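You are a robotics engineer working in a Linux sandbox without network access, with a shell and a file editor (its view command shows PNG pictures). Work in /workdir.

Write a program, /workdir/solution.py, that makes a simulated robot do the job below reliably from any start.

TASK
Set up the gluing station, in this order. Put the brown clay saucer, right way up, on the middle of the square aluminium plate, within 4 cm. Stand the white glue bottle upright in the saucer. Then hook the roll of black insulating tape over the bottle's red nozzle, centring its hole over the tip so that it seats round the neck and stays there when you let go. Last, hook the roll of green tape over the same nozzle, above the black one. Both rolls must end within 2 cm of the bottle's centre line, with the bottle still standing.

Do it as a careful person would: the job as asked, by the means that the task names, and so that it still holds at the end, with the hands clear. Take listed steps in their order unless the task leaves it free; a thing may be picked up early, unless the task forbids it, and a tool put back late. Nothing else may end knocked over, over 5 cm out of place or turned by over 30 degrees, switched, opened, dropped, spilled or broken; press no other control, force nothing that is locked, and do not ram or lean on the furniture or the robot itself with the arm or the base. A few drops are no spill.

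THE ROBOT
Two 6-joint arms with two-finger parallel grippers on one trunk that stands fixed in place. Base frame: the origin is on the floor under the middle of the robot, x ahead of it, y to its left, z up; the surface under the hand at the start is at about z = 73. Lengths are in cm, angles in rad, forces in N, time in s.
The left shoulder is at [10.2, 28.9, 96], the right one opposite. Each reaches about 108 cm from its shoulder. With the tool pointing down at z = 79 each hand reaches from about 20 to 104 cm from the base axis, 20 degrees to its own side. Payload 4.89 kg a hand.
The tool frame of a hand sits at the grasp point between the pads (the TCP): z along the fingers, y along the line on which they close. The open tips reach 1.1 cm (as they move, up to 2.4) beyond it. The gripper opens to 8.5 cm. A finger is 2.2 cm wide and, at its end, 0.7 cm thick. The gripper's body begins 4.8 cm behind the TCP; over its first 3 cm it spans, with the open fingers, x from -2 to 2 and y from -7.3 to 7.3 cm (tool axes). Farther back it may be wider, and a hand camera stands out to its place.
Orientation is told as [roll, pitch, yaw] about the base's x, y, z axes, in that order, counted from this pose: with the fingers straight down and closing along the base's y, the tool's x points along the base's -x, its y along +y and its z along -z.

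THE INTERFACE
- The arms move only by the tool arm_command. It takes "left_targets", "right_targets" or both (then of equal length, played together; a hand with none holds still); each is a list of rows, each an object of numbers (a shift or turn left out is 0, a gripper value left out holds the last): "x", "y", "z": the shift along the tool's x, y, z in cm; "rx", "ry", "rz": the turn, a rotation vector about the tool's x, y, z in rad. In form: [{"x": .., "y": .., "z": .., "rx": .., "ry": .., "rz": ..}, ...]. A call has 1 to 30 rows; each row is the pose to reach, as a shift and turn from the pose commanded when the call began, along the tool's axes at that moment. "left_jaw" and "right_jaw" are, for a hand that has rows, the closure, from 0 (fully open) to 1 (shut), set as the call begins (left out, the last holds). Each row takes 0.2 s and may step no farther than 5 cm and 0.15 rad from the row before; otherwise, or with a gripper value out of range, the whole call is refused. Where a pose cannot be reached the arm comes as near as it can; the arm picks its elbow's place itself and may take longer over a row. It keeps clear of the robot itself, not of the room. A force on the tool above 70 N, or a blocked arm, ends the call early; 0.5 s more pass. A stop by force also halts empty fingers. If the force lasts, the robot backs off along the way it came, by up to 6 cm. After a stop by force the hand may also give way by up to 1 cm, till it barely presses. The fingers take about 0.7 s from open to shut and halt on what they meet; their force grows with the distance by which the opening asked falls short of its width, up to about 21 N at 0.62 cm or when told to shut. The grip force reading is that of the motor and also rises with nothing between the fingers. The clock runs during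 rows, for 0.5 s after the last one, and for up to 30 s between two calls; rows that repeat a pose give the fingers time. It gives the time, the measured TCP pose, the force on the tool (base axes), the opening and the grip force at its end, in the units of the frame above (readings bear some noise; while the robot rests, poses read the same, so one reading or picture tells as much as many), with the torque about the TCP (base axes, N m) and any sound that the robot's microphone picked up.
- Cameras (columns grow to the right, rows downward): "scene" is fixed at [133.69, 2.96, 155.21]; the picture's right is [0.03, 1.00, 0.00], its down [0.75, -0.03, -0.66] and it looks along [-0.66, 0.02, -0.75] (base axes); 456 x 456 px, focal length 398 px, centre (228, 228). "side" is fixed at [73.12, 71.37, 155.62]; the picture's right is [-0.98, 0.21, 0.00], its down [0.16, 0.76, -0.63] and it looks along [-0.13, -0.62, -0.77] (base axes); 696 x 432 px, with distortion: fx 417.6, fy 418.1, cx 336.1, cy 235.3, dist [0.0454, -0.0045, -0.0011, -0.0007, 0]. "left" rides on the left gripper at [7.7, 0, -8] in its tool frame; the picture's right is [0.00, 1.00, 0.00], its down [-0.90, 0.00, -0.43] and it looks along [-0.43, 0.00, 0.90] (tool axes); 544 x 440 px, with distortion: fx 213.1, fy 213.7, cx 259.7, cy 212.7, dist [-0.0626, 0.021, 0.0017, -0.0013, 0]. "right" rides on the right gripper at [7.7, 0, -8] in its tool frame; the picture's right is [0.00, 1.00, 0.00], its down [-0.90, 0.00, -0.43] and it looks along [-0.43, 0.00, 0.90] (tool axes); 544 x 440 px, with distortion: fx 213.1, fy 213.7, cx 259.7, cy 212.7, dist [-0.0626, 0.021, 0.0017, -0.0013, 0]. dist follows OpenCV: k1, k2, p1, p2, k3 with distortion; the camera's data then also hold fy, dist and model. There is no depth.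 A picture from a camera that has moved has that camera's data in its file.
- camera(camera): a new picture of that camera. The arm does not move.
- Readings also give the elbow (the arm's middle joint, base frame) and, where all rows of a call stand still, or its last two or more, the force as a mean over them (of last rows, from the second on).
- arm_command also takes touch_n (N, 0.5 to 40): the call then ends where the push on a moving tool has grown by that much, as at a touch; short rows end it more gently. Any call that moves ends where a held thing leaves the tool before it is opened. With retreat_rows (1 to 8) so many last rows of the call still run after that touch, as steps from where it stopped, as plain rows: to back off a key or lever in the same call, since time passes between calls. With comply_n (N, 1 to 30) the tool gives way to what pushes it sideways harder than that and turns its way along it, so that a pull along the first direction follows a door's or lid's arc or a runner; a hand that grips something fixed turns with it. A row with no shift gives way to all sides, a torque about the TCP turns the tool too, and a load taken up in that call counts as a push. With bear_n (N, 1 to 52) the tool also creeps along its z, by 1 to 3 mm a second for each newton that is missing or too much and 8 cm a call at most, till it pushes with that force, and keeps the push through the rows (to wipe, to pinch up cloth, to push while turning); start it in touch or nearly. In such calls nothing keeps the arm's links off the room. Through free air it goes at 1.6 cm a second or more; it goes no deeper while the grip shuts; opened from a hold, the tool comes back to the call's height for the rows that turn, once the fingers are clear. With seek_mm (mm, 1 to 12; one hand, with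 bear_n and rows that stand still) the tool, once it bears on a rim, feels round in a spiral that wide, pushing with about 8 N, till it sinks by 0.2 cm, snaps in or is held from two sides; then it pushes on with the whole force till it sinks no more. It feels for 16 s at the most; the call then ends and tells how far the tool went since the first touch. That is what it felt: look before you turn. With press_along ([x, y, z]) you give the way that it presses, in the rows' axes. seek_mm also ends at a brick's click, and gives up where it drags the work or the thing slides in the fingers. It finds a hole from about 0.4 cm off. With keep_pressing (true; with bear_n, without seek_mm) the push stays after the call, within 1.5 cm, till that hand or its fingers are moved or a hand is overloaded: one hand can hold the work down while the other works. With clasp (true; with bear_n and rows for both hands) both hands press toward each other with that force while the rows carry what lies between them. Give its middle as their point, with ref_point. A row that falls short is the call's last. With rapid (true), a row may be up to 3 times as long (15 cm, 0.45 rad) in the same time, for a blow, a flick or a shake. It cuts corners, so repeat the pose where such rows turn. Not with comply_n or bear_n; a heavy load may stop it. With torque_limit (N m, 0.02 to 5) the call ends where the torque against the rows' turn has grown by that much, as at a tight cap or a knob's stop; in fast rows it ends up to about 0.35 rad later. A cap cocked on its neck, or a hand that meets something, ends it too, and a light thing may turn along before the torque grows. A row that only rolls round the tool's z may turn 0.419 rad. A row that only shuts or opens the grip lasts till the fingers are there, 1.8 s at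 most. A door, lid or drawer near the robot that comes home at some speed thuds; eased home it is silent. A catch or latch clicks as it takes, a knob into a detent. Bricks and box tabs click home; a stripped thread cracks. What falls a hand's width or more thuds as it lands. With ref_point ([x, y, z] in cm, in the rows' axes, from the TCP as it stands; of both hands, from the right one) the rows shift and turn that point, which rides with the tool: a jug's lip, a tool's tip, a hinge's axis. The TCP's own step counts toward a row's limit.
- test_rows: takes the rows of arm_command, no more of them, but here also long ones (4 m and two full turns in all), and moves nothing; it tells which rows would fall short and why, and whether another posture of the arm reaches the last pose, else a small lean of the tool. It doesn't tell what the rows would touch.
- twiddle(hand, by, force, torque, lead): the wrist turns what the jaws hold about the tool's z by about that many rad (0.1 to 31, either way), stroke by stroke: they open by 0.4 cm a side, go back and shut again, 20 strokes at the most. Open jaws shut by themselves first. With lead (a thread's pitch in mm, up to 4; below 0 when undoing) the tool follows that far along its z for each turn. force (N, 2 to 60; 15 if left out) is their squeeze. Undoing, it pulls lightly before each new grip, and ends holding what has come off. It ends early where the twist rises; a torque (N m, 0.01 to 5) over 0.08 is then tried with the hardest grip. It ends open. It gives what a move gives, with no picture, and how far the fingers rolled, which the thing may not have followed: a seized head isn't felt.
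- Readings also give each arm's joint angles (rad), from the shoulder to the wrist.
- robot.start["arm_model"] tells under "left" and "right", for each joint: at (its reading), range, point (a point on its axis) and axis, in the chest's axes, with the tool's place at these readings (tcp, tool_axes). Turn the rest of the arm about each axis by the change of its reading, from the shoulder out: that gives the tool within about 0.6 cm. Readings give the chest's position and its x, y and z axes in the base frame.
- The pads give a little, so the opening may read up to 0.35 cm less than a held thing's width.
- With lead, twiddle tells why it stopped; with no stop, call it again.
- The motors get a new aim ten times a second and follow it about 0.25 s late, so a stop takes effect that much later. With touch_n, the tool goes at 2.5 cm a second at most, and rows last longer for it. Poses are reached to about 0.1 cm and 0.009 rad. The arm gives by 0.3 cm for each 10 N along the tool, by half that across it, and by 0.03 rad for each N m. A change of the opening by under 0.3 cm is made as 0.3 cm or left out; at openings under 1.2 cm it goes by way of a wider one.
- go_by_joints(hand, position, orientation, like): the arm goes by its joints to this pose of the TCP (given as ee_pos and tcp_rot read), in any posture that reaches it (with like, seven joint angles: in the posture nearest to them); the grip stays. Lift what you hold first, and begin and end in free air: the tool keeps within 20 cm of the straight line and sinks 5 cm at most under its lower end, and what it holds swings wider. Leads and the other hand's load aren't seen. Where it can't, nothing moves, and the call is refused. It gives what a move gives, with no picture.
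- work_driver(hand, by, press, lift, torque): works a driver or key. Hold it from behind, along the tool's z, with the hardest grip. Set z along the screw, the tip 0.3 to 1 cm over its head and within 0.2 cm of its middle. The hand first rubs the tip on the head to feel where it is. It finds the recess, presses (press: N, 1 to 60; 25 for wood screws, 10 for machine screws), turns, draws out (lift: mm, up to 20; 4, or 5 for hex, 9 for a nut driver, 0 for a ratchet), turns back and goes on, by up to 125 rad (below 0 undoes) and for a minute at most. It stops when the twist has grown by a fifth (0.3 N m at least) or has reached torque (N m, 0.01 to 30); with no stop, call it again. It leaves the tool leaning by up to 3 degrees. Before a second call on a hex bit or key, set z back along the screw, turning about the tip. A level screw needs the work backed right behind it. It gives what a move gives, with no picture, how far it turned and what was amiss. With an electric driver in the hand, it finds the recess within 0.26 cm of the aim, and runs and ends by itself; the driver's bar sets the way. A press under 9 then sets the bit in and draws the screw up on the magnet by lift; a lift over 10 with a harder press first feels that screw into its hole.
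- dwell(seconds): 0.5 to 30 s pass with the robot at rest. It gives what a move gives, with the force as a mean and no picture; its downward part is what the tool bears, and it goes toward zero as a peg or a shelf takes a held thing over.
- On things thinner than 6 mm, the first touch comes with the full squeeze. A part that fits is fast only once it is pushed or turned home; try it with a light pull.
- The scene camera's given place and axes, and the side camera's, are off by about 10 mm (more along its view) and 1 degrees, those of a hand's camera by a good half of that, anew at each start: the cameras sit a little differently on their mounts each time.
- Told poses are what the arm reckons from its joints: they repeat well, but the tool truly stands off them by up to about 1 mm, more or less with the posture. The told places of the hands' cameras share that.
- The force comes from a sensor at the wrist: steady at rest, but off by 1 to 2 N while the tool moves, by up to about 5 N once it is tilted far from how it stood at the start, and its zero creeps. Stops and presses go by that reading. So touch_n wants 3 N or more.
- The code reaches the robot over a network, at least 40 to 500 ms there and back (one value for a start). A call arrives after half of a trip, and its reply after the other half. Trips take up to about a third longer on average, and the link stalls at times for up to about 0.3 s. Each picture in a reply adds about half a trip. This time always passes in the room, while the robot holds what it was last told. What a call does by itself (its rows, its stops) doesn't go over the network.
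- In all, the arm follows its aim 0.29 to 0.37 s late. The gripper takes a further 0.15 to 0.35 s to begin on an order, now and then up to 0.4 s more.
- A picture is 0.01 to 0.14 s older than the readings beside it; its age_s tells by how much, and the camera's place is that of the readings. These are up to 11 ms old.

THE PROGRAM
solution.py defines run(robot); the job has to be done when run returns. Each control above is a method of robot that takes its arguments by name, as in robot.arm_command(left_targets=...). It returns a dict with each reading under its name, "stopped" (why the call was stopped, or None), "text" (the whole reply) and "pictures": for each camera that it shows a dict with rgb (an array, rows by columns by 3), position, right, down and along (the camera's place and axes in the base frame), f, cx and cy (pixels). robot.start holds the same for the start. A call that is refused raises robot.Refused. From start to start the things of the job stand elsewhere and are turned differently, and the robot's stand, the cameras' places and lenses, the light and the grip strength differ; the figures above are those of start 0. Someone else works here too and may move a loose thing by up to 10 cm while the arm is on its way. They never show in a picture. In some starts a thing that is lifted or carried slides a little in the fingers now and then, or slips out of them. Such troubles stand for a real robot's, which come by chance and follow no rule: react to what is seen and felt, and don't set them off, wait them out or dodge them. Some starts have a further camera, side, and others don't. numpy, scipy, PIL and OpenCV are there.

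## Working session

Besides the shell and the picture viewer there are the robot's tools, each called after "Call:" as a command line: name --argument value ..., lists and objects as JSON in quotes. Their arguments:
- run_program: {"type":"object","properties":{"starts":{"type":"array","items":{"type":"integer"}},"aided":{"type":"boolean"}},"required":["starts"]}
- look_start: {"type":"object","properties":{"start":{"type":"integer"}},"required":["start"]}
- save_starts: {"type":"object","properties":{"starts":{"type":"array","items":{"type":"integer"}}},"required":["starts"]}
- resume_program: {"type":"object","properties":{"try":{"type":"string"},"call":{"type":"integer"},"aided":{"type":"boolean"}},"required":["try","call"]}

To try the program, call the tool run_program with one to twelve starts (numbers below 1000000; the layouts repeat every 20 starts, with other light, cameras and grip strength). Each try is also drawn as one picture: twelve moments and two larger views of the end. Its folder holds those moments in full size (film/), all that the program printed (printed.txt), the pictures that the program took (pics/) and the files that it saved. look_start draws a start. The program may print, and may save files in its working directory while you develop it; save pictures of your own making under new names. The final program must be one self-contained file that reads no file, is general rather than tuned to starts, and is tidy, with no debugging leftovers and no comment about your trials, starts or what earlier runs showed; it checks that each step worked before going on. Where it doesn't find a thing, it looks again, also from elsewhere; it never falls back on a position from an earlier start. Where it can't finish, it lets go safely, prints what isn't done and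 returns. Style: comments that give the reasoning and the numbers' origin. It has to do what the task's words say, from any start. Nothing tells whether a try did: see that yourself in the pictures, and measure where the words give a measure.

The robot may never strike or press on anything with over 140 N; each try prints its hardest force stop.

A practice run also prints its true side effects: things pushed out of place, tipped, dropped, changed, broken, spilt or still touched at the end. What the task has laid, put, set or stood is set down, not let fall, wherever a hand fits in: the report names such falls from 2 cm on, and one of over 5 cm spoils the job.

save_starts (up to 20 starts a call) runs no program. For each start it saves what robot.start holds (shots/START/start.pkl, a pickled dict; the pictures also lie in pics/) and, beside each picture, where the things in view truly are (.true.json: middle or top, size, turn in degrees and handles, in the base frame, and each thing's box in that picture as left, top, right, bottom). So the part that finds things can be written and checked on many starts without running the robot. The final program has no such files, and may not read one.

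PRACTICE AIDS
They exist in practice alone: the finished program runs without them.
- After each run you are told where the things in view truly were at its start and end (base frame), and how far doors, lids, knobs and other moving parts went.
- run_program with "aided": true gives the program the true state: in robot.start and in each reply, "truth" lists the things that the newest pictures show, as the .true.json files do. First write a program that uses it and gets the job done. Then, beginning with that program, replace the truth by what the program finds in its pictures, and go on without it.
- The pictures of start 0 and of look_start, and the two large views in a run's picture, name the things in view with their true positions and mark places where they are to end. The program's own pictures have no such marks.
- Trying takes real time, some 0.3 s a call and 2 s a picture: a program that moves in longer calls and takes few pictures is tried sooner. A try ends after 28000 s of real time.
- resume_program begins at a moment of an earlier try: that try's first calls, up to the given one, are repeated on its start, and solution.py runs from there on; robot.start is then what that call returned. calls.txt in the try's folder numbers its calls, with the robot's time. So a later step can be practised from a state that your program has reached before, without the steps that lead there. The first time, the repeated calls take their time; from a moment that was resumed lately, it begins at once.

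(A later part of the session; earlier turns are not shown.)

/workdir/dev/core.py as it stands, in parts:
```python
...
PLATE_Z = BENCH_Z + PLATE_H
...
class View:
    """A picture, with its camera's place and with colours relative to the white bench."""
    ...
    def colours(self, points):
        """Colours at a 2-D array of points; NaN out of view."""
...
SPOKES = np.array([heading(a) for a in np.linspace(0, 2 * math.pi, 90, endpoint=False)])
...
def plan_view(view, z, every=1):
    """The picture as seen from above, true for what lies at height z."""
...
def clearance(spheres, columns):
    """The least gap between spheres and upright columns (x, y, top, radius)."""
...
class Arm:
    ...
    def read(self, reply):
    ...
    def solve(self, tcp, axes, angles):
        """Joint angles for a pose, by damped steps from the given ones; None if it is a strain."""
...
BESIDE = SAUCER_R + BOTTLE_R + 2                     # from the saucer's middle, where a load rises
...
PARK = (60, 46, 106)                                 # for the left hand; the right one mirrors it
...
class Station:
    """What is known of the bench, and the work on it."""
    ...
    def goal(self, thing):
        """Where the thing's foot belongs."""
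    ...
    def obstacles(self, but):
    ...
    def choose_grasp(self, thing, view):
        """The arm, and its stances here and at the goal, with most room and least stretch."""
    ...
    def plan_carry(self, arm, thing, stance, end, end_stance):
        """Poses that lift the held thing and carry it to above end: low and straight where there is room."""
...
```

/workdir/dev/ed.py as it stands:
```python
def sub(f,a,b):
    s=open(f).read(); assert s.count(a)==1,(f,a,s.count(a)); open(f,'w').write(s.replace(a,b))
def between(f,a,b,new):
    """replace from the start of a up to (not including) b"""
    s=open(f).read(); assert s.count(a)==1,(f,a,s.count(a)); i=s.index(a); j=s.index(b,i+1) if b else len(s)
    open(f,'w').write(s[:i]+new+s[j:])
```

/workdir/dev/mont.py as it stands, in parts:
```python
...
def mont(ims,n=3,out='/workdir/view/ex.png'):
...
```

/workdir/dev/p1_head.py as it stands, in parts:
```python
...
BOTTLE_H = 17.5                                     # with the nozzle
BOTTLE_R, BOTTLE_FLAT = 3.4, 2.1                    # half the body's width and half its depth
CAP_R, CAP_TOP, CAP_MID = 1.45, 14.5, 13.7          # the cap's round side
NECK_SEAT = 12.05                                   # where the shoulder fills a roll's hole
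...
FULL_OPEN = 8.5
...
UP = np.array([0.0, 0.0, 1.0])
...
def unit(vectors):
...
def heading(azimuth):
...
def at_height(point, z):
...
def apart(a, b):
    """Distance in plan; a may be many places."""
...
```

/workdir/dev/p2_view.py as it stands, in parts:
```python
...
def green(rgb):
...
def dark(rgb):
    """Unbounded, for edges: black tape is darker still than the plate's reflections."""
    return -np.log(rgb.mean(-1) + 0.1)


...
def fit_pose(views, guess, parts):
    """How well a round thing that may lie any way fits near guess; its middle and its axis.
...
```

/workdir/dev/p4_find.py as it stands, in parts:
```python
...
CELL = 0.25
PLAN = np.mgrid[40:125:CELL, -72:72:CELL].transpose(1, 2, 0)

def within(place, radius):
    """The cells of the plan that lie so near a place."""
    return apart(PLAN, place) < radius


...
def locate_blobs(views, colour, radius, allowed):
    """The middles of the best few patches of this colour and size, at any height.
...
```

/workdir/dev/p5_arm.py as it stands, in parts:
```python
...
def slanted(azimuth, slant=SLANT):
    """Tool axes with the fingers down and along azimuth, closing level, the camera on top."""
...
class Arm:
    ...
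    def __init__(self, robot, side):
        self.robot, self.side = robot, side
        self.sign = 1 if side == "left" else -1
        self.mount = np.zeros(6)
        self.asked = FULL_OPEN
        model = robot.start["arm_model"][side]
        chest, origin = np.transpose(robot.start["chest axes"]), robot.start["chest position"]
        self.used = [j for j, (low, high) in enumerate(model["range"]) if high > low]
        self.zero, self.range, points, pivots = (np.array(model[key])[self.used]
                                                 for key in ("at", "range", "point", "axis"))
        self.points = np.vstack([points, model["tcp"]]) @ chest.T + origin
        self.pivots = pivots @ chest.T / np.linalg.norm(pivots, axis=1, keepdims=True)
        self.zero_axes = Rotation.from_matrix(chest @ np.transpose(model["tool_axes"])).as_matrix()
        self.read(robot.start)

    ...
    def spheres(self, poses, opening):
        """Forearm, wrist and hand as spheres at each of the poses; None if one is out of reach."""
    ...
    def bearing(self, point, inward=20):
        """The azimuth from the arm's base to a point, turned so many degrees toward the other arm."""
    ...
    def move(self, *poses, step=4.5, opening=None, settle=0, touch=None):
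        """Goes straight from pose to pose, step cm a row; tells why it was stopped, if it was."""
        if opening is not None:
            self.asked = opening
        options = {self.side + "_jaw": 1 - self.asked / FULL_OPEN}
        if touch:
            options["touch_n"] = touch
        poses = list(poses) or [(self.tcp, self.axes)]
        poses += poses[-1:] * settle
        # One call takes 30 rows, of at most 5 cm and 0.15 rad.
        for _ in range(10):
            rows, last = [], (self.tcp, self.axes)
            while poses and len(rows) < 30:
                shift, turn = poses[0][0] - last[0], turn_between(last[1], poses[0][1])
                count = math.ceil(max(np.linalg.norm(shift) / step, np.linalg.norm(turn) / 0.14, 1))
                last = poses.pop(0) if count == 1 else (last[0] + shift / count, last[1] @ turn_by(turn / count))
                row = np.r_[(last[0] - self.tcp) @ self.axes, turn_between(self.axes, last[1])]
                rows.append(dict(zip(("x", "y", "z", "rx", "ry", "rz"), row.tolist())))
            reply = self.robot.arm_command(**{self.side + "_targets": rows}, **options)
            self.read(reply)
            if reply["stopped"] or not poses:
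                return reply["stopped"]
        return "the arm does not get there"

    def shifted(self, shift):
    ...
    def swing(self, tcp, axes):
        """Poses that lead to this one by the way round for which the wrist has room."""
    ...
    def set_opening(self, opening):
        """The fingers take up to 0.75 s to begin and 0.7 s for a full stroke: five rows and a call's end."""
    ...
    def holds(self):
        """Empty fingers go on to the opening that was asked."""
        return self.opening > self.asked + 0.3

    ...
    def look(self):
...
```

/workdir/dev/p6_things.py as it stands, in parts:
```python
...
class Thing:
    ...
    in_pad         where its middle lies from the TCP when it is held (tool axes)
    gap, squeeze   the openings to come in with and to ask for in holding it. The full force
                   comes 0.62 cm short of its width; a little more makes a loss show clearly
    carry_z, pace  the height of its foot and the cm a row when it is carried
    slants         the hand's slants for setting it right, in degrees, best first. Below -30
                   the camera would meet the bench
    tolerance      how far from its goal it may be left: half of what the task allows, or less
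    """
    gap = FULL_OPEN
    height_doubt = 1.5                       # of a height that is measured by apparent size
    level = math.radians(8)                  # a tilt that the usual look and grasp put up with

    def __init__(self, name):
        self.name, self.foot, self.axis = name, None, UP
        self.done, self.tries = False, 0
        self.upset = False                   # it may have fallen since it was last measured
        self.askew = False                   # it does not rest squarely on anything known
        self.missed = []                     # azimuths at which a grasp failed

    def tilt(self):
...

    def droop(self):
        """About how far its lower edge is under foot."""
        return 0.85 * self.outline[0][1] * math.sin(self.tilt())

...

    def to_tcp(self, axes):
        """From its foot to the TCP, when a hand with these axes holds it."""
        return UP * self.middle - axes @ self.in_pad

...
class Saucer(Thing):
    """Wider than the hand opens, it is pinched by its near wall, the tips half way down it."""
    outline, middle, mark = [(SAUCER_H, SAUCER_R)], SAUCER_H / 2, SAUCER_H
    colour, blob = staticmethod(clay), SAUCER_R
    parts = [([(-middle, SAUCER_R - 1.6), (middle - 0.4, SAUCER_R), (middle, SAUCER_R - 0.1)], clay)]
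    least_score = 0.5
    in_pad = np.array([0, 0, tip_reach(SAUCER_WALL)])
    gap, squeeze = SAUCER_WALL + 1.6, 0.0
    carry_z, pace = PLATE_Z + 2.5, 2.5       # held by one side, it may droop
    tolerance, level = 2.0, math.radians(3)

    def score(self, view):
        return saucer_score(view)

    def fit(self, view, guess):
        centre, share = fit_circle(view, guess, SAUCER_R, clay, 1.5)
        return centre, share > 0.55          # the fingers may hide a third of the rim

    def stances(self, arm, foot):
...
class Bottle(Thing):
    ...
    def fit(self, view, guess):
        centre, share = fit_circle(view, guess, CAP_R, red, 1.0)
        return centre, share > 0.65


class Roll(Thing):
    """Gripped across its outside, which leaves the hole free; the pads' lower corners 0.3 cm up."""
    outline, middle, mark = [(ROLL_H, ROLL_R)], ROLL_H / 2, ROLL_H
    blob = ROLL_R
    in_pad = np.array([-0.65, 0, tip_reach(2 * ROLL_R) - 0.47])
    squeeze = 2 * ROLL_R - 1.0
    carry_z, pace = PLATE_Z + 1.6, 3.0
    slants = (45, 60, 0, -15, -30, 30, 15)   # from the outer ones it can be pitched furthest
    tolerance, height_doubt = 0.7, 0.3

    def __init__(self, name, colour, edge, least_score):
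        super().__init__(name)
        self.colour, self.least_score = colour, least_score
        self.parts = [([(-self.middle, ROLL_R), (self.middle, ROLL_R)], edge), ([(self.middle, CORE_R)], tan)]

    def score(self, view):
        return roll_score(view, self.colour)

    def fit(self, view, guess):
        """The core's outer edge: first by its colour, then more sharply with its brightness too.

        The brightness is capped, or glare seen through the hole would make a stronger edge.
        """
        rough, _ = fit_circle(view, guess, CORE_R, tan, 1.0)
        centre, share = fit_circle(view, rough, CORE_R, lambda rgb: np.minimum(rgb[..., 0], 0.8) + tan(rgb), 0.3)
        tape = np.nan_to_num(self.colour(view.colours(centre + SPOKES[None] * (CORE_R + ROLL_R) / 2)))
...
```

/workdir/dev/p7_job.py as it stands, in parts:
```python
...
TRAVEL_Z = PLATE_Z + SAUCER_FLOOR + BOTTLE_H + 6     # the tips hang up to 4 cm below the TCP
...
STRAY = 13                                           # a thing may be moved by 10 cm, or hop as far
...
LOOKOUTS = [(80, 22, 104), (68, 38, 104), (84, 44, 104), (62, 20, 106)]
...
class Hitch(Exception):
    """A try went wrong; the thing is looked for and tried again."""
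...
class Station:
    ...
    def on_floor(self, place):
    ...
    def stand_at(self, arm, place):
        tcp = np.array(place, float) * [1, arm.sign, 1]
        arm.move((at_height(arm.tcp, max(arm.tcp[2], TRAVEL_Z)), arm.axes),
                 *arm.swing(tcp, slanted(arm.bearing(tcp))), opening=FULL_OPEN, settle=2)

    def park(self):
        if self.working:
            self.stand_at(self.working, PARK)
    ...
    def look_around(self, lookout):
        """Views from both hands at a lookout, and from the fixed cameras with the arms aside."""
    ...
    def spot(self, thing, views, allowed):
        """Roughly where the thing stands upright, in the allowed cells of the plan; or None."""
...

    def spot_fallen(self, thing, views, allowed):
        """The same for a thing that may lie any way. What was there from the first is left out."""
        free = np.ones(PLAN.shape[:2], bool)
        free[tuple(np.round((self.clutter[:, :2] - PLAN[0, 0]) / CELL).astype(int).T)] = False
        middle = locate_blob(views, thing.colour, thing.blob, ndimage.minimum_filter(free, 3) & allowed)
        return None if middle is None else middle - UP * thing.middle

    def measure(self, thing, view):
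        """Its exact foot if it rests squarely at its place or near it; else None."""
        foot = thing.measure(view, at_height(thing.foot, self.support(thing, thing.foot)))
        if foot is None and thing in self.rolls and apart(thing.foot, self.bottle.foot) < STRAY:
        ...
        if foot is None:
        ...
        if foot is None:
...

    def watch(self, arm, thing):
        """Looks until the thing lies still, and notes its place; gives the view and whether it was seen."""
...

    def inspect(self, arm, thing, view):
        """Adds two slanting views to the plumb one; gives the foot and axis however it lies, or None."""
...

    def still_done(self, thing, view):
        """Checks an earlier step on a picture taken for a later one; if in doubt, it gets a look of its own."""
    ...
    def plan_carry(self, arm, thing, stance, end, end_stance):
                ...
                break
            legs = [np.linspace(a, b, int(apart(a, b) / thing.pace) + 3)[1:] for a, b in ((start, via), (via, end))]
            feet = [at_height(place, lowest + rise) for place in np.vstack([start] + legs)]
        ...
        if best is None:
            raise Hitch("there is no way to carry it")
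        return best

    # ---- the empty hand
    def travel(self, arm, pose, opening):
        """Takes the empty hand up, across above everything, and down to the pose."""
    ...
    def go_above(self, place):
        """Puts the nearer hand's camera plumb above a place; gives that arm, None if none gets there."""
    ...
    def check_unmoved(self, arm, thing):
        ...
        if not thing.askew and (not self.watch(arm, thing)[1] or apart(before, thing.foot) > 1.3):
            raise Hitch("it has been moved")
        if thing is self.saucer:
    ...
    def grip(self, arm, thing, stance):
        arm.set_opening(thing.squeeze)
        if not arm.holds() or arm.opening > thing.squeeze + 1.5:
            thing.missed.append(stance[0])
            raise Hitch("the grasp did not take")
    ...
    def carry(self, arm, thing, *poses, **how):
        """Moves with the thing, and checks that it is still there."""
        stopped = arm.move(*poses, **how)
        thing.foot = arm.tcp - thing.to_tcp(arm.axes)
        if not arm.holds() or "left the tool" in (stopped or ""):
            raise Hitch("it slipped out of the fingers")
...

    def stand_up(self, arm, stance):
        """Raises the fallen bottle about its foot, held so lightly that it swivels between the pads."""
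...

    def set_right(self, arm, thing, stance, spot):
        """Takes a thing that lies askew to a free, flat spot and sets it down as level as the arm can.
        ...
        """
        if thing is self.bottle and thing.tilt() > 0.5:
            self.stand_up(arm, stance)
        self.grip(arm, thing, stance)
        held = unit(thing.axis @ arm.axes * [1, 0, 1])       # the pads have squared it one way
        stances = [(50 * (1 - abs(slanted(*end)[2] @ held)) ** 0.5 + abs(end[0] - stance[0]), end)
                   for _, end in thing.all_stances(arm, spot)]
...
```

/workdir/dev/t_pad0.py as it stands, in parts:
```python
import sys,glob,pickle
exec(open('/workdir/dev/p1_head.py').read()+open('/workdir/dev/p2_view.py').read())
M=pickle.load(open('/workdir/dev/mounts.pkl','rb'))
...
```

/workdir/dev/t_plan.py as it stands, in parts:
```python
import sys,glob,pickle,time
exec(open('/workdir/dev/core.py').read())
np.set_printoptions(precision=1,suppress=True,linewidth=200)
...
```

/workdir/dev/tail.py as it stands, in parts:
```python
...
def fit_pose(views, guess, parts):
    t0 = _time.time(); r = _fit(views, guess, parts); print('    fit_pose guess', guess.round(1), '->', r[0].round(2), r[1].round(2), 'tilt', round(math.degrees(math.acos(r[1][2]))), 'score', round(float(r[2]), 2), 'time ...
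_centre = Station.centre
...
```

```bash
cd /workdir/dev; cat > /tmp/e1.py <<'EOF'
import sys; sys.path.insert(0,'/workdir/dev')
from ed import *
P7='/workdir/dev/p7_job.py'; P5='/workdir/dev/p5_arm.py'; P6='/workdir/dev/p6_things.py'; P2='/workdir/dev/p2_view.py'; P1='/workdir/dev/p1_head.py'
# ---- arm
sub(P5,"        self.asked = FULL_OPEN\n","        self.asked = FULL_OPEN               # the opening\n        self.lost = False                    # a thing has left the fingers since that was set\n")
sub(P5,"            self.asked = opening\n","            self.asked, self.lost = opening, False\n")
sub(P5,'''            if reply["stopped"] or not poses:
                return reply["stopped"]
        return "the arm does not get there"
''','''            self.lost |= "left the tool" in (reply["stopped"] or "")
            if reply["stopped"]:
                return reply["stopped"]
            if np.linalg.norm(self.tcp - last[0]) > 1.5:
                break
            if not poses:
                return None
        return "the arm falls short"
''')
sub(P5,"        return self.opening > self.asked + 0.3","        return self.opening > self.asked + 0.3 and not self.lost")
# ---- things
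sub(P1,"BOTTLE_R, BOTTLE_FLAT = 3.4, 2.1                    # half the body's width and half its depth\n","BOTTLE_R = 3.4                                      # half the body's width\n")
sub(P2,'''    """Unbounded, for edges: black tape is darker still than the plate's reflections."""
    return -np.log(rgb.mean(-1) + 0.1)''','''    """Unbounded, for edges: black tape is darker still than the plate's reflections."""
    return -np.log(rgb.mean(-1) + 0.1 + green(rgb))''')
sub(P6,"    level = math.radians(8)                  # a tilt that the usual look and grasp put up with\n",
       "    level = math.radians(8)                  # a smaller tilt is within the noise of fit_pose\n")
sub(P6,"        self.missed = []                     # azimuths at which a grasp failed\n",
       "        self.alarms = 0                      # how often in a row it seemed moved on the way in\n        self.missed = []                     # azimuths at which a grasp failed\n")
sub(P6,"    tolerance, level = 2.0, math.radians(3)\n","    tolerance = 2.0\n")
sub(P6,"    tolerance, height_doubt = 0.7, 0.3\n","    tolerance, height_doubt, level = 0.7, 0.3, math.radians(12)\n")
sub(P6,'''    def to_tcp(self, axes):
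        """From its foot''','''    def hang(self, axes):
        """Its axis, in these tool axes, once it is lifted: the pads square it one way."""
        return unit(self.axis @ axes * [1, 0, 1])

    def to_tcp(self, axes):
        """From its foot''')
sub(P6,'''        return centre, share > 0.65


class Roll''','''        return centre, share > 0.65

    def hang(self, axes):
        """Its weight swings it plumb between the pads."""
        return UP @ axes


class Roll''')
# ---- job
between(P7,"    def spot_fallen(self","    def measure(self, thing, view)",'''    def spot_fallen(self, thing, views, allowed):
        """Its foot and axis however it lies; or None. What was there from the first is left out."""
        free = np.ones(PLAN.shape[:2], bool)
        free[tuple(np.round((self.clutter[:, :2] - PLAN[0, 0]) / CELL).astype(int).T)] = False
        guesses = locate_blobs(views, thing.colour, thing.blob, ndimage.minimum_filter(free, 3) & allowed)
        fits = [fit_pose(views, guess, thing.parts) for guess in guesses]
        contrast, middle, axis = max(fits, key=lambda fit: fit[0], default=(0, None, None))
        return (middle - UP * thing.middle, axis) if contrast > thing.least_contrast else None

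''')
between(P7,"    def inspect(self","    def still_done(self",'''    def inspect(self, arm, thing):
        """Looks from three sides, with the thing ahead of the fingers; gives what spot_fallen does."""
        views = []
        for back, inward in ((8, 20), (22, 10), (22, 70)):           # 13 and 32 degrees off plumb
            azimuth = arm.bearing(thing.foot, inward)
            pose = at_height(thing.foot, TRAVEL_Z) - back * heading(azimuth), slanted(azimuth)
            if arm.spheres([pose], FULL_OPEN):
                self.travel(arm, pose, FULL_OPEN)
                views.append(arm.look())
        return self.spot_fallen(thing, views, within(thing.foot, STRAY + thing.middle)) if views else None

    def look_over(self, thing, place):
        """Brings a hand's camera plumb above the thing and measures it; that view, or None."""
        for _ in range(3):
            arm = self.go_above(place)
            if arm is None:
                return None
            thing.foot, thing.axis, thing.askew = place, UP, False
            view, squarely = self.watch(arm, thing)
            if thing.upset or not squarely:
                # One view from above takes a slight lean, or a wrong support, for a shift.
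                lie = self.inspect(arm, thing)
                if lie is None and not squarely:
                    return None
                if lie is not None and not (squarely and thing.alarms < 2 and thing.rests_as_thought(*lie)):
                    (thing.foot, thing.axis), thing.askew = lie, True
                thing.upset = thing.askew
            if apart(place, thing.foot) < (8 if thing.askew else 2.5):
                return view
            place = thing.foot
        return None

    def search(self, thing):
        """Places where the thing may be: where it was, then as seen from each lookout in turn."""
        if thing.foot is not None:
            yield thing.foot
        allowed = np.ones(PLAN.shape[:2], bool)
        for lookout in LOOKOUTS:
            views = self.look_around(lookout)
            places = [self.spot(thing, views, allowed)] + self.patches(thing, views, allowed)[:2]
            for place in places:
                if place is not None and allowed[cell_of(place)]:
                    allowed &= ~within(place, 3)
                    yield self.on_floor(place)

    def find(self, thing):
        """Finds and measures the thing; gives the view from above it, or None."""
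        for place in self.search(thing):
            if view := self.look_over(thing, place):
                return view
        thing.foot = None
        return None

''')
between(P7,"    def spot_fallen(self","    def measure(self, thing, view)",'''    def patches(self, thing, views, allowed):
        """Where its colour shows, however it lies. What was there from the first is left out."""
        free = np.ones(PLAN.shape[:2], bool)
        free[cell_of(self.clutter)] = False
        return locate_blobs(views, thing.colour, thing.blob, ndimage.minimum_filter(free, 3) & allowed)

''')
sub(P7,'''; gives what spot_fallen does."""''','''; its foot and axis, or None."""''')
sub(P7,'''        return self.spot_fallen(thing, views, within(thing.foot, STRAY + thing.middle)) if views else None
''','''        guesses = self.patches(thing, views, within(thing.foot, STRAY + thing.middle)) if views else []
        fits = [fit_pose(views, guess, thing.parts) for guess in guesses]
        contrast, middle, axis = max(fits, key=lambda fit: fit[0], default=(0, None, None))
        return (middle - UP * thing.middle, axis) if contrast > thing.least_contrast else None
''')
sub('/workdir/dev/p4_find.py','''def within(place''','''def cell_of(places):
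    """The plan's index for a place, or for many."""
    return tuple(np.round((places[..., :2] - PLAN[0, 0]) / CELL).astype(int).T)


def within(place''')
sub(P6,'''    def droop(self):''','''    def rests_as_thought(self, foot, axis):
        """Whether a pose from fit_pose agrees with its resting squarely. That reads 0.3 cm high."""
        return abs(axis[2]) > math.cos(self.level) and abs(foot[2] - 0.3 - self.foot[2]) < 0.7

    def droop(self):''')
sub(P6,"    gap = FULL_OPEN\n","    gap = FULL_OPEN\n    least_contrast = 0.38                    # below this, fit_pose has fitted something else\n")
sub(P7,'''        arm.move((at_height(arm.tcp, max(arm.tcp[2], TRAVEL_Z)), arm.axes),
                 *arm.swing(at_height(pose[0], TRAVEL_Z), pose[1]), pose, opening=opening, settle=2)
        if np.linalg.norm(arm.tcp - pose[0]) > 1:
            raise Hitch("the arm fell short")
''','''        if arm.move((at_height(arm.tcp, max(arm.tcp[2], TRAVEL_Z)), arm.axes),
                    *arm.swing(at_height(pose[0], TRAVEL_Z), pose[1]), pose, opening=opening, settle=2):
            raise Hitch("the hand does not get there")
''')
sub(P7,'''            raise Hitch("it has been moved")''','''            thing.alarms += 1
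            raise Hitch("it is not where it was")''')
sub(P7,'''        arm.set_opening(thing.squeeze)
        if not arm.holds()''','''        arm.set_opening(thing.squeeze)
        thing.alarms = 0
        if not arm.holds()''')
sub(P7,'''        stopped = arm.move(*poses, **how)
        thing.foot = arm.tcp - thing.to_tcp(arm.axes)
        if not arm.holds() or "left the tool" in (stopped or ""):''','''        stopped = arm.move(*poses, **{"step": thing.pace, **how})
        thing.foot = arm.tcp - thing.to_tcp(arm.axes)
        if not arm.holds():''')
between(P7,"    def stand_up(self","    def set_right(self","")
sub(P7,'''        if thing is self.bottle and thing.tilt() > 0.5:
            self.stand_up(arm, stance)
        self.grip(arm, thing, stance)
        held = unit(thing.axis @ arm.axes * [1, 0, 1])       # the pads have squared it one way
''','''        self.grip(arm, thing, stance)
        held = thing.hang(arm.axes)
''')
sub(P7,"            legs = [np.linspace(a, b, int(apart(a, b) / thing.pace) + 3)[1:] for","            legs = [np.linspace(a, b, int(apart(a, b) / (0.85 * thing.pace)) + 3)[1:] for")
sub(P7,'''            raise Hitch("there is no way to carry it")
        return best
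''','''            raise Hitch("there is no way to carry it")
        return [thing.pose(arm, start + UP * lift, stance) for lift in (0.4, 1.4)] + best     # a gentle start
''')
T='/workdir/dev/tail.py'
sub(T,"'->', r[0].round(2), r[1].round(2), 'tilt', round(math.degrees(math.acos(r[1][2]))), 'score', round(float(r[2]), 2), 'time', round(_time.time() - t0, 1))","'->', r[1].round(2), r[2].round(2), 'tilt', round(math.degrees(math.acos(r[2][2]))), 'score', round(float(r[0]), 2))")
EOF
python3 /tmp/e1.py && ./build.sh final && python3 t_fit.py 010 | cut -c1-170 && python3 t_plan.py 008 009
```

```text
1350 core.py
start40 34 saucer 0 [0.9  0.42 0.22 0.43 0.43] tilt 5 0 err [-0.06  0.15  0.38] 6 1.0+1.0s
start40 40 saucer 0 [0.89 0.64 0.24 0.3  0.38] tilt 3 0 err [-0.06  0.12  0.05] 0 1.0+1.0s
start40 77 glue 2 [0.64 0.64 0.65 0.26 0.65] tilt 3 0 err [ 0.24 -0.15  0.52] 5 1.0+2.1s
start40 119 black 4 [0.14 0.13 0.12 0.14 0.17] tilt 93 22 err [-33.25  42.17   9.15] 43 2.8+2.3s
start40 136 black 0 [0.52 0.21 0.52 0.28 0.16] tilt 17 22 err [-0.05  0.16  0.14] 0 3.0+2.3s
start40 150 black 0 [0.58 0.23 0.26 0.16 0.38] tilt 4 0 err [0.07 0.08 0.3 ] 0 2.8+2.2s
start40 161 black 0 [0.58 0.22 0.27 0.18 0.24] tilt 4 0 err [0.02 0.15 0.27] 3 2.9+2.4s
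start40 167 black 0 [0.56 0.21 0.26 0.15 0.24] tilt 4 0 err [0.02 0.1  0.26] 0 3.0+2.5s
start40 208 green 0 [0.67 0.3  0.61 0.6  0.35] tilt 7 0 err [-0.   -0.04  0.37] 2 1.2+2.3s
start40 227 green 0 [0.66 0.57 0.33 0.32 0.23] tilt 6 0 err [-0.02 -0.04  0.37] 2 1.0+2.0s
start40 246 green 0 [0.7  0.26 0.64 0.69 0.3 ] tilt 10 0 err [-0.   -0.04  0.4 ] 1 1.1+2.5s
start40 280 green 0 [0.69 0.34 0.27 0.34 0.35] tilt 33 36 err [-0.08 -0.11  0.17] 5 1.1+2.4s
start40 286 green 0 [0.7  0.31 0.31 0.7  0.43] tilt 31 36 err [-0.11 -0.13  0.25] 0 1.1+2.1s
start41 34 saucer 0 [0.85 0.74 0.3  0.45 0.39] tilt 3 0 err [ 0.02 -0.12  0.11] 5 0.9+1.1s
start41 40 saucer 0 [0.87 0.87 0.26 0.45 0.31] tilt 1 0 err [ 0.05 -0.11  0.14] 0 1.0+1.1s
start41 55 saucer 0 [0.88 0.63 0.29 0.45 0.29] tilt 0 0 err [ 0.05 -0.18  0.02] 1 0.8+1.1s
start41 96 glue 0 [0.42] tilt 84 98 err [ 0.46  1.19 -2.04] 11 0.8+0.4s
start41 102 glue 4 [0.69 0.69 0.53 0.69 0.69] tilt 95 98 err [0.23 0.07 0.27] 5 0.9+2.1s
start41 117 glue 0 [0.8  0.8  0.8  0.8  0.46] tilt 87 90 err [ 0.1  -0.45  0.  ] 4 0.8+2.1s
start41 152 glue 0 [0.59 0.4  0.38 0.38 0.58] tilt 98 90 err [-0.27  0.12  1.2 ] 10 0.9+2.2s
start41 158 glue 0 [0.81 0.8  0.47 0.77 0.81] tilt 91 90 err [0.1  0.06 0.42] 5 0.9+2.1s
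start41 164 glue 0 [0.81 0.8  0.5  0.79 0.5 ] tilt 92 90 err [0.12 0.03 0.58] 5 0.8+2.0s
start41 170 glue 4 [0.81 0.8  0.45 0.81 0.81] tilt 91 90 err [-0.07  0.07  0.44] 5 0.9+2.2s
start41 176 glue 0 [0.81 0.8  0.5  0.8  0.48] tilt 91 90 err [0.12 0.03 0.41] 5 0.8+2.1s
start41 182 glue 0 [0.81 0.76 0.5  0.8  0.81] tilt 91 90 err [0.22 0.03 0.51] 5 0.8+2.0s
start46 35 saucer 0 [0.79 0.57 0.23 0.38 0.53] tilt 14 10 err [ 0.04 -0.08 -0.17] 7 0.9+1.1s
start46 41 saucer 0 [0.89 0.7  0.23 0.43 0.38] tilt 6 10 err [ 0.04 -0.1   0.09] 0 1.0+1.0s
start46 55 saucer 0 [0.78 0.5  0.26 0.33 0.39] tilt 2 0 err [ 0.13 -0.08  0.29] 8 1.0+1.2s
start46 98 glue 1 [0.8 0.8 0.8 0.8 0.8] tilt 85 90 err [-0.13 -0.17 -0.22] 5 1.0+2.0s
start46 104 glue 0 [0.69 0.69 0.69 0.36 0.35] tilt 100 90 err [-0.09  0.07  1.46] 5 0.9+2.1s
start46 120 glue 3 [0.7 0.7 0.7 0.7 0.7] tilt 80 90 err [-0.17  0.3  -0.8 ] 4 1.0+2.1s
start46 126 glue 1 [0.71 0.71 0.59 0.71 0.33] tilt 93 90 err [ 0.03 -0.11  0.81] 5 1.0+2.1s
010_start46 140 glue none
start46 155 glue 0 [0.69 0.49 0.69 0.69 0.48] tilt 98 99 err [-0.04 -0.21  0.4 ] 6 0.9+1.9s
start46 211 black 2 [0.15 0.15 0.16 0.15 0.13] tilt 70 5 err [-21.57  51.06   2.15] 46 2.3+1.8s
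start46 228 black 1 [0.27 0.54 0.14 0.16 0.29] tilt 3 5 err [-0.   -0.01  0.26] 4 2.2+1.8s
start46 251 green 0 [0.66 0.32 0.66 0.64 0.27] tilt 8 0 err [ 0.02 -0.1   0.39] 4 0.8+1.8s
start46 274 green 0 [0.4  0.15] tilt 55 5 err [-1.69 -3.3   1.91] 20 0.9+0.7s
start46 282 green 0 [0.75 0.26 0.19 0.52 0.74] tilt 3 5 err [-0.09 -0.06  0.27] 4 0.8+1.8s
start47 36 saucer 0 [0.9  0.69 0.28 0.35 0.43] tilt 1 0 err [-0.08  0.17  0.25] 6 0.7+0.9s
start47 55 saucer 0 [0.9  0.64 0.26 0.32 0.35] tilt 1 0 err [-0.09  0.21  0.1 ] 2 0.8+0.9s
start47 72 saucer 0 [0.89 0.64 0.26 0.38 0.28] tilt 3 0 err [-0.07  0.12  0.15] 2 0.7+0.8s
start47 89 saucer 0 [0.9  0.6  0.3  0.49 0.42] tilt 2 0 err [-0.06  0.15  0.07] 2 0.7+0.9s
start47 106 saucer 0 [0.9  0.66 0.24 0.53 0.33] tilt 1 0 err [-0.06  0.26  0.24] 2 0.7+0.8s
start47 142 glue 4 [0.74 0.74 0.47 0.74 0.74] tilt 87 90 err [-0.2   0.05  0.08] 5 0.7+1.7s
start47 148 glue 0 [0.81 0.78 0.81 0.51 0.34] tilt 90 90 err [-0.08  0.08  0.32] 5 0.6+1.6s
start47 203 black 1 [0.15 0.16 0.13 0.16 0.13] tilt 64 90 err [-21.66  38.51   4.  ] 38 2.2+1.9s
start47 218 black 2 [0.25 0.23 0.47 0.15 0.26] tilt 89 90 err [0.25 0.04 0.42] 0 2.4+2.1s
start47 224 black 3 [0.17 0.14 0.19 0.22 0.21] tilt 68 90 err [10.82 -4.42  8.26] 16 2.4+2.0s
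start47 239 black 0 [0.49 0.25 0.23 0.17 0.48] tilt 88 90 err [ 0.23 -0.02  0.24] 4 2.3+2.0s
start47 245 black 2 [0.25 0.21 0.47 0.16 0.24] tilt 87 90 err [ 0.25 -0.02  0.48] 0 2.4+1.9s
start47 251 black 0 [0.22 0.2  0.2  0.17 0.22] tilt 63 90 err [ 3.77 -9.66  1.14] 14 2.2+2.0s
start47 266 black 0 [0.58 0.26 0.15 0.25 0.21] tilt 87 90 err [-0.01 -0.17  0.26] 16 2.3+2.0s
start47 272 black 1 [0.21 0.53 0.19 0.21 0.24] tilt 87 90 err [ 0.01 -0.11  0.03] 1 2.4+2.0s
start47 278 black 4 [0.21 0.18 0.19 0.21 0.22] tilt 68 90 err [ 2.88 -7.23  8.99] 20 2.5+1.9s
start47 293 black 1 [0.27 0.56 0.17 0.22 0.18] tilt 90 90 err [-0.3  -0.26  0.51] 17 2.3+2.0s
start47 299 black 0 [0.59 0.14 0.59 0.18 0.59] tilt 87 90 err [-0.08 -0.02 -0.03] 7 2.5+2.1s
start47 305 black 1 [0.21 0.52 0.17 0.19 0.22] tilt 86 90 err [-0.01 -0.17  0.04] 0 2.4+2.1s
start49 34 saucer 0 [0.74 0.52 0.31 0.22 0.26] tilt 2 0 err [-0.15 -0.13  0.16] 9 0.8+1.0s
start49 74 glue 1 [0.61 0.61 0.61 0.61 0.61] tilt 38 99 err [ 5.81 -7.21 -2.58] 10 0.9+2.4s
start49 80 glue 4 [0.63 0.52 0.63 0.38 0.63] tilt 77 99 err [-0.93 -8.32  1.29] 6 0.9+2.6s
start49 90 glue 4 [0.61 0.54 0.58 0.39 0.61] tilt 69 98 err [-1.58 -8.42  0.5 ] 7 0.9+2.3s
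start49 105 glue 4 [0.51 0.51 0.46 0.51 0.52] tilt 64 97 err [-3.22 -7.82 -0.12] 19 0.9+2.5s
start49 111 glue 2 [0.66 0.53 0.66 0.42 0.66] tilt 72 97 err [-3.98 -6.77  1.19] 6 0.9+2.3s
start49 126 glue 0 [0.65 0.62 0.64 0.48 0.52] tilt 46 97 err [-3.34 -7.   -1.7 ] 16 0.9+2.4s
start49 132 glue 2 [0.67 0.53 0.67 0.53 0.46] tilt 73 97 err [-4.61 -6.87  0.92] 6 0.9+2.5s
start49 148 glue 3 [0.63 0.78 0.63 0.78 0.63] tilt 77 90 err [ 1.2   0.97 -1.47] 17 0.9+2.3s
start49 154 glue 1 [0.64 0.79 0.79 0.57 0.63] tilt 76 90 err [ 0.49  0.82 -1.42] 5 0.9+2.3s
start49 169 glue 0 [0.79 0.63 0.79 0.51 0.42] tilt 76 90 err [ 0.27  0.71 -1.34] 4 0.9+2.3s
start49 185 glue 1 [0.75 0.82 0.71 0.81 0.75] tilt 85 90 err [ 0.39  0.29 -0.34] 16 0.9+2.2s
start49 191 glue 2 [0.63 0.63 0.63 0.63 0.6 ] tilt 102 90 err [-0.26  0.05  1.44] 6 0.9+2.4s
start49 206 glue 3 [0.72 0.71 0.52 0.72 0.52] tilt 78 90 err [-6.91 -4.44  1.04] 13 1.0+2.1s
start49 212 glue 0 [0.62 0.58 0.58 0.61 0.49] tilt 83 90 err [-6.98 -4.6   1.84] 7 0.9+2.4s
start55 36 saucer 0 [0.76 0.63 0.25 0.43 0.32] tilt 14 11 err [ 0.11 -0.31  0.09] 7 1.0+1.2s
start55 42 saucer 0 [0.87 0.87 0.28 0.41 0.31] tilt 15 11 err [ 0.04 -0.12  0.28] 0 1.1+1.2s
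start55 76 glue 1 [0.55 0.74 0.49 0.72 0.74] tilt 75 83 err [ 0.99 -0.32 -0.41] 9 0.8+2.3s
start55 82 glue 2 [0.62 0.57 0.71 0.71 0.6 ] tilt 71 83 err [ 0.9  -0.59 -0.82] 6 0.9+2.2s
start55 88 glue 1 [0.63 0.76 0.76 0.49 0.57] tilt 70 83 err [ 0.74 -0.71 -0.85] 6 0.8+2.4s
start55 98 glue 1 [0.67 0.69 0.67 0.49 0.64] tilt 71 87 err [ 1.05 -0.51 -1.23] 5 0.9+2.4s
008_start20 sau l z0 L31 c2.5/10.1 0.4s | glu l z0 L34 c12.2/2.0 0.2s | bla l z0 L44 c4.5/2.3 0.2s | gre r z0 L30 c1.9/5.1 0.8s tall 701
008_start21 sau l z0 L28 c5.5/7.8 0.3s | glu l z0 L15 c12.9/2.0 0.2s | bla l z0 L31 c1.6/1.4 0.3s | gre r z0 L37 c2.2/2.3 0.3s tall 448
008_start22 sau l z0 L33 c6.2/4.7 0.3s | glu l z0 L17 c12.9/2.0 0.3s | bla l z0 L37 c4.5/2.3 0.3s | gre r z0 L46 c5.0/5.8 4.7s tall 779
008_start24 sau l z0 L24 c11.3/11.1 0.2s | glu l z0 L19 c12.9/2.0 0.3s | bla l z0 L30 c4.5/2.3 0.2s | gre r z0 L35 c1.5/2.3 0.4s tall 528
008_start25 sau l z0 L24 c10.9/6.4 0.2s | glu l z0 L39 c9.4/2.0 0.3s | bla l z0 L27 c4.5/2.3 0.2s | gre r z0 L36 c1.6/1.7 0.5s tall 475
008_start26 sau l z0 L24 c7.5/4.9 0.2s | glu l z0 L39 c12.9/2.0 0.2s | bla l z0 L37 c4.5/2.3 0.3s | gre r z0 L37 c0.8/5.8 3.2s tall 690
008_start27 sau l z0 L41 c10.3/6.8 0.2s | glu l z0 L42 c9.6/2.0 0.3s | bla l z0 L39 c4.5/2.3 0.2s | gre l z0 L21 c3.6/2.3 0.2s tall 585
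008_start28 sau l z0 L29 c5.4/9.2 0.2s | glu l z0 L16 c12.9/2.0 0.2s | bla l z0 L32 c4.5/2.3 0.2s | gre r z0 L24 c1.0/5.8 2.1s tall 772
008_start29 sau l z0 L31 c8.1/12.4 0.2s | glu l z0 L30 c12.9/2.0 0.3s | bla l z0 L48 c0.6/1.1 0.4s | gre r z0 L27 c1.7/5.3 1.3s tall 652
008_start30 sau l z0 L34 c11.1/8.6 0.3s | glu l z0 L38 c12.9/2.0 0.3s | bla l z0 L40 c4.5/2.3 0.2s | gre r z0 L23 c2.1/2.3 0.3s tall 485
008_start31 sau l z0 L35 c9.6/5.5 0.3s | glu l z0 L19 c12.9/2.0 0.3s | bla l z0 L29 c4.5/2.3 0.3s | gre r z0 L46 c1.7/5.8 3.2s tall 652
008_start32 sau l z0 L42 c7.7/6.9 0.2s | glu l z0 L20 c12.9/2.0 0.3s | bla l z0 L48 c1.1/0.9 0.3s | gre r z0 L41 c1.4/5.8 3.4s tall 696
009_start40 sau l z0 L31 c2.5/10.1 0.4s | glu l z0 L34 c12.2/2.0 0.2s | bla l z0 L43 c4.5/2.3 0.2s | gre r z0 L35 c1.9/5.8 1.9s tall 712
009_start41 sau l z0 L28 c5.4/7.8 0.2s | glu l z0 L16 c12.9/2.0 0.2s | bla l z0 L32 c1.6/1.4 0.3s | gre r z0 L37 c1.8/1.9 0.3s tall 475
009_start43 sau l z0 L32 c9.5/9.8 0.2s | glu l z0 L24 c12.9/2.0 0.3s | bla l z0 L34 c1.3/1.2 0.3s | gre r z0 L41 c3.0/2.3 0.4s tall 532
009_start44 sau l z0 L25 c11.3/11.1 0.2s | glu l z0 L20 c12.9/2.0 0.2s | bla l z0 L30 c4.5/2.3 0.2s | gre r z0 L34 c2.3/2.3 0.2s tall 498
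009_start46 sau l z0 L24 c7.8/4.0 0.2s | glu l z0 L39 c12.9/2.0 0.3s | bla l z0 L38 c2.6/1.2 0.3s | gre r z0 L41 c5.4/5.8 3.6s tall 769
009_start47 sau l z0 L41 c10.2/6.8 0.3s | glu l z0 L42 c9.4/2.0 0.3s | bla l z0 L40 c1.5/1.4 0.2s | gre l z0 L20 c3.7/2.3 0.2s tall 686
009_start49 sau l z0 L31 c8.3/12.7 0.2s | glu l z0 L31 c12.9/2.0 0.3s | bla l z0 L49 c0.0/0.8 0.8s | gre r z0 L23 c1.0/5.1 0.8s tall 659
009_start55 sau l z0 L34 c2.1/1.4 0.3s | glu l z0 L29 c12.9/2.0 0.2s | bla l z0 L45 c1.2/1.3 0.3s | gre r z0 L29 c2.1/3.2 0.4s tall 456
```

```bash
cd /workdir/dev; cat > t_plan.py <<'EOF'
import sys,glob,pickle,time
exec(open('/workdir/dev/core.py').read())
from mont import mont
np.set_printoptions(precision=1,suppress=True,linewidth=200)
ims=[]
for d in sorted(sum((glob.glob(f'/workdir/runs/{a}*') for a in sys.argv[1:]),[])):
    D=pickle.load(open(d+'/log.pkl','rb'))
    class R: start=D['start']
    S=Station(R); S.plate,S.plate_yaw,S.clutter=D['plate'],D['plate_yaw'],D['clutter']
    T=D['start']['truth']+[t for l in D['log'][:6] for t in l['truth']]
    def get(n,f=lambda t:True): return next(at_height(t['centre'],73) for t in T if t['name']==n and f(t))
    S.saucer.foot=get('clay saucer'); S.bottle.foot=get('glue bottle')
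    rolls=np.unique(np.array([t['centre'] for t in T if t['name']=='insulating tape']),axis=0)
    v=View(D['start']['pictures']['scene']); rolls=sorted(rolls,key=lambda c:np.nan_to_num(green(v.colours(c+SPOKES[None]*2.6))).mean())
    S.rolls[0].foot,S.rolls[1].foot=at_height(rolls[0],73),at_height(rolls[-1],73)
    for a in S.arms:
        for az in (-50,-100): a.angles=a.solve(a.tcp,slanted(a.sign*math.radians(az),0),a.angles)
        p=np.array(PARK)*[1,a.sign,1.]; a.angles=a.solve(p,slanted(a.bearing(p)),a.angles)
    map_litter=lambda *a: np.zeros((0,4))
    o=[]
    im=(np.clip(np.nan_to_num(plan_view(v,73)),0,1)*230).astype(np.uint8).copy()
    for c in S.clutter:
        i,j=cell_of(c); cv2.circle(im,(int(j),int(i)),1,tuple(int(x) for x in cv2.applyColorMap(np.uint8([[(c[2]-73)*12]]),cv2.COLORMAP_JET)[0,0,::-1]),-1)
    for th in S.things:
        t0=time.time(); arm,st,en=S.choose_grasp(th,None); S.working=arm
        end=S.plate if th is S.saucer else S.beside(th,en) if hasattr(S,'beside') else at_height(S.goal(th),PLATE_Z)-BESIDE*heading(en[0])
        way=S.plan_carry(arm,th,st,end,en)[2:]; P=np.array([p for p,_ in way])
        z=(way[0][0]-th.to_tcp(way[0][1]))[2]
        sp=arm.spheres(way,th.squeeze+1); cols=S.obstacles(th)
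        o.append(f"{arm.side[0]} z{z-73:.0f} L{np.linalg.norm(np.diff(P,axis=0),axis=1).sum():.0f} c{min(clearance(s,cols) for s in sp):.1f}/{min(clearance(th.spheres(p-th.to_tcp(a)),cols) for p,a in way):.1f} {time.time()-t0:.0f}s")
        if th in S.rolls:
            for p,a in way:
                i,j=cell_of(p); k,l=cell_of(p-8*a[:,2]); cv2.line(im,(int(j),int(i)),(int(l),int(k)),(255,0,255) if th is S.rolls[0] else (0,140,0),1)
        th.foot=S.goal(th)
    ims.append(im[40:300,40:540])
    print(d[-2:],' | '.join(o[2:]))
mont(ims[:9],3)
EOF
python3 t_plan.py 008; cat mont.py
```

```text
20 l z3 L41 c4.5/2.3 0s | r z8 L23 c1.9/5.1 1s
21 l z3 L29 c3.3/2.3 0s | r z3 L35 c2.2/2.3 0s
22 l z3 L35 c4.5/2.3 0s | r z17 L29 c5.0/5.8 5s
24 l z3 L27 c4.5/2.3 0s | r z3 L32 c1.5/2.3 0s
25 l z3 L24 c4.5/2.3 0s | r z5 L31 c2.9/3.2 1s
26 l z3 L35 c4.5/2.3 0s | r z12 L25 c0.8/5.8 3s
27 l z3 L37 c4.5/2.3 0s | l z3 L18 c3.6/2.3 0s
28 l z3 L30 c4.5/2.3 0s | r z12 L12 c1.0/5.8 2s
29 l z3 L46 c2.1/1.7 0s | r z12 L16 c1.7/5.8 1s
30 l z3 L37 c4.5/2.3 0s | r z3 L20 c2.1/2.3 0s
31 l z3 L26 c4.5/2.3 0s | r z12 L34 c1.7/5.8 3s
32 l z3 L46 c2.6/1.5 0s | r z12 L30 c1.4/5.8 3s
import pickle,cv2,numpy as np,sys,glob
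def mont(ims,n=3,out='/workdir/view/ex.png'):
    ims=list(ims)
    while len(ims)%n: ims.append(ims[0]*0)
    cv2.imwrite(out,np.vstack([np.hstack(ims[i:i+n]) for i in range(0,len(ims),n)])[...,::-1])
if __name__=='__main__':
    L=pickle.load(open(glob.glob(f'/workdir/runs/{sys.argv[1]}*/log.pkl')[0],'rb'))
    ims=[]
    for l in L:
        if len(sys.argv)>2 and l['tag'] not in sys.argv[2:]: continue
        im=l['pic']['rgb'].copy(); cv2.putText(im,l['tag'],(5,20),0,0.6,(255,255,0),2); ims.append(im)
    mont(ims)
```

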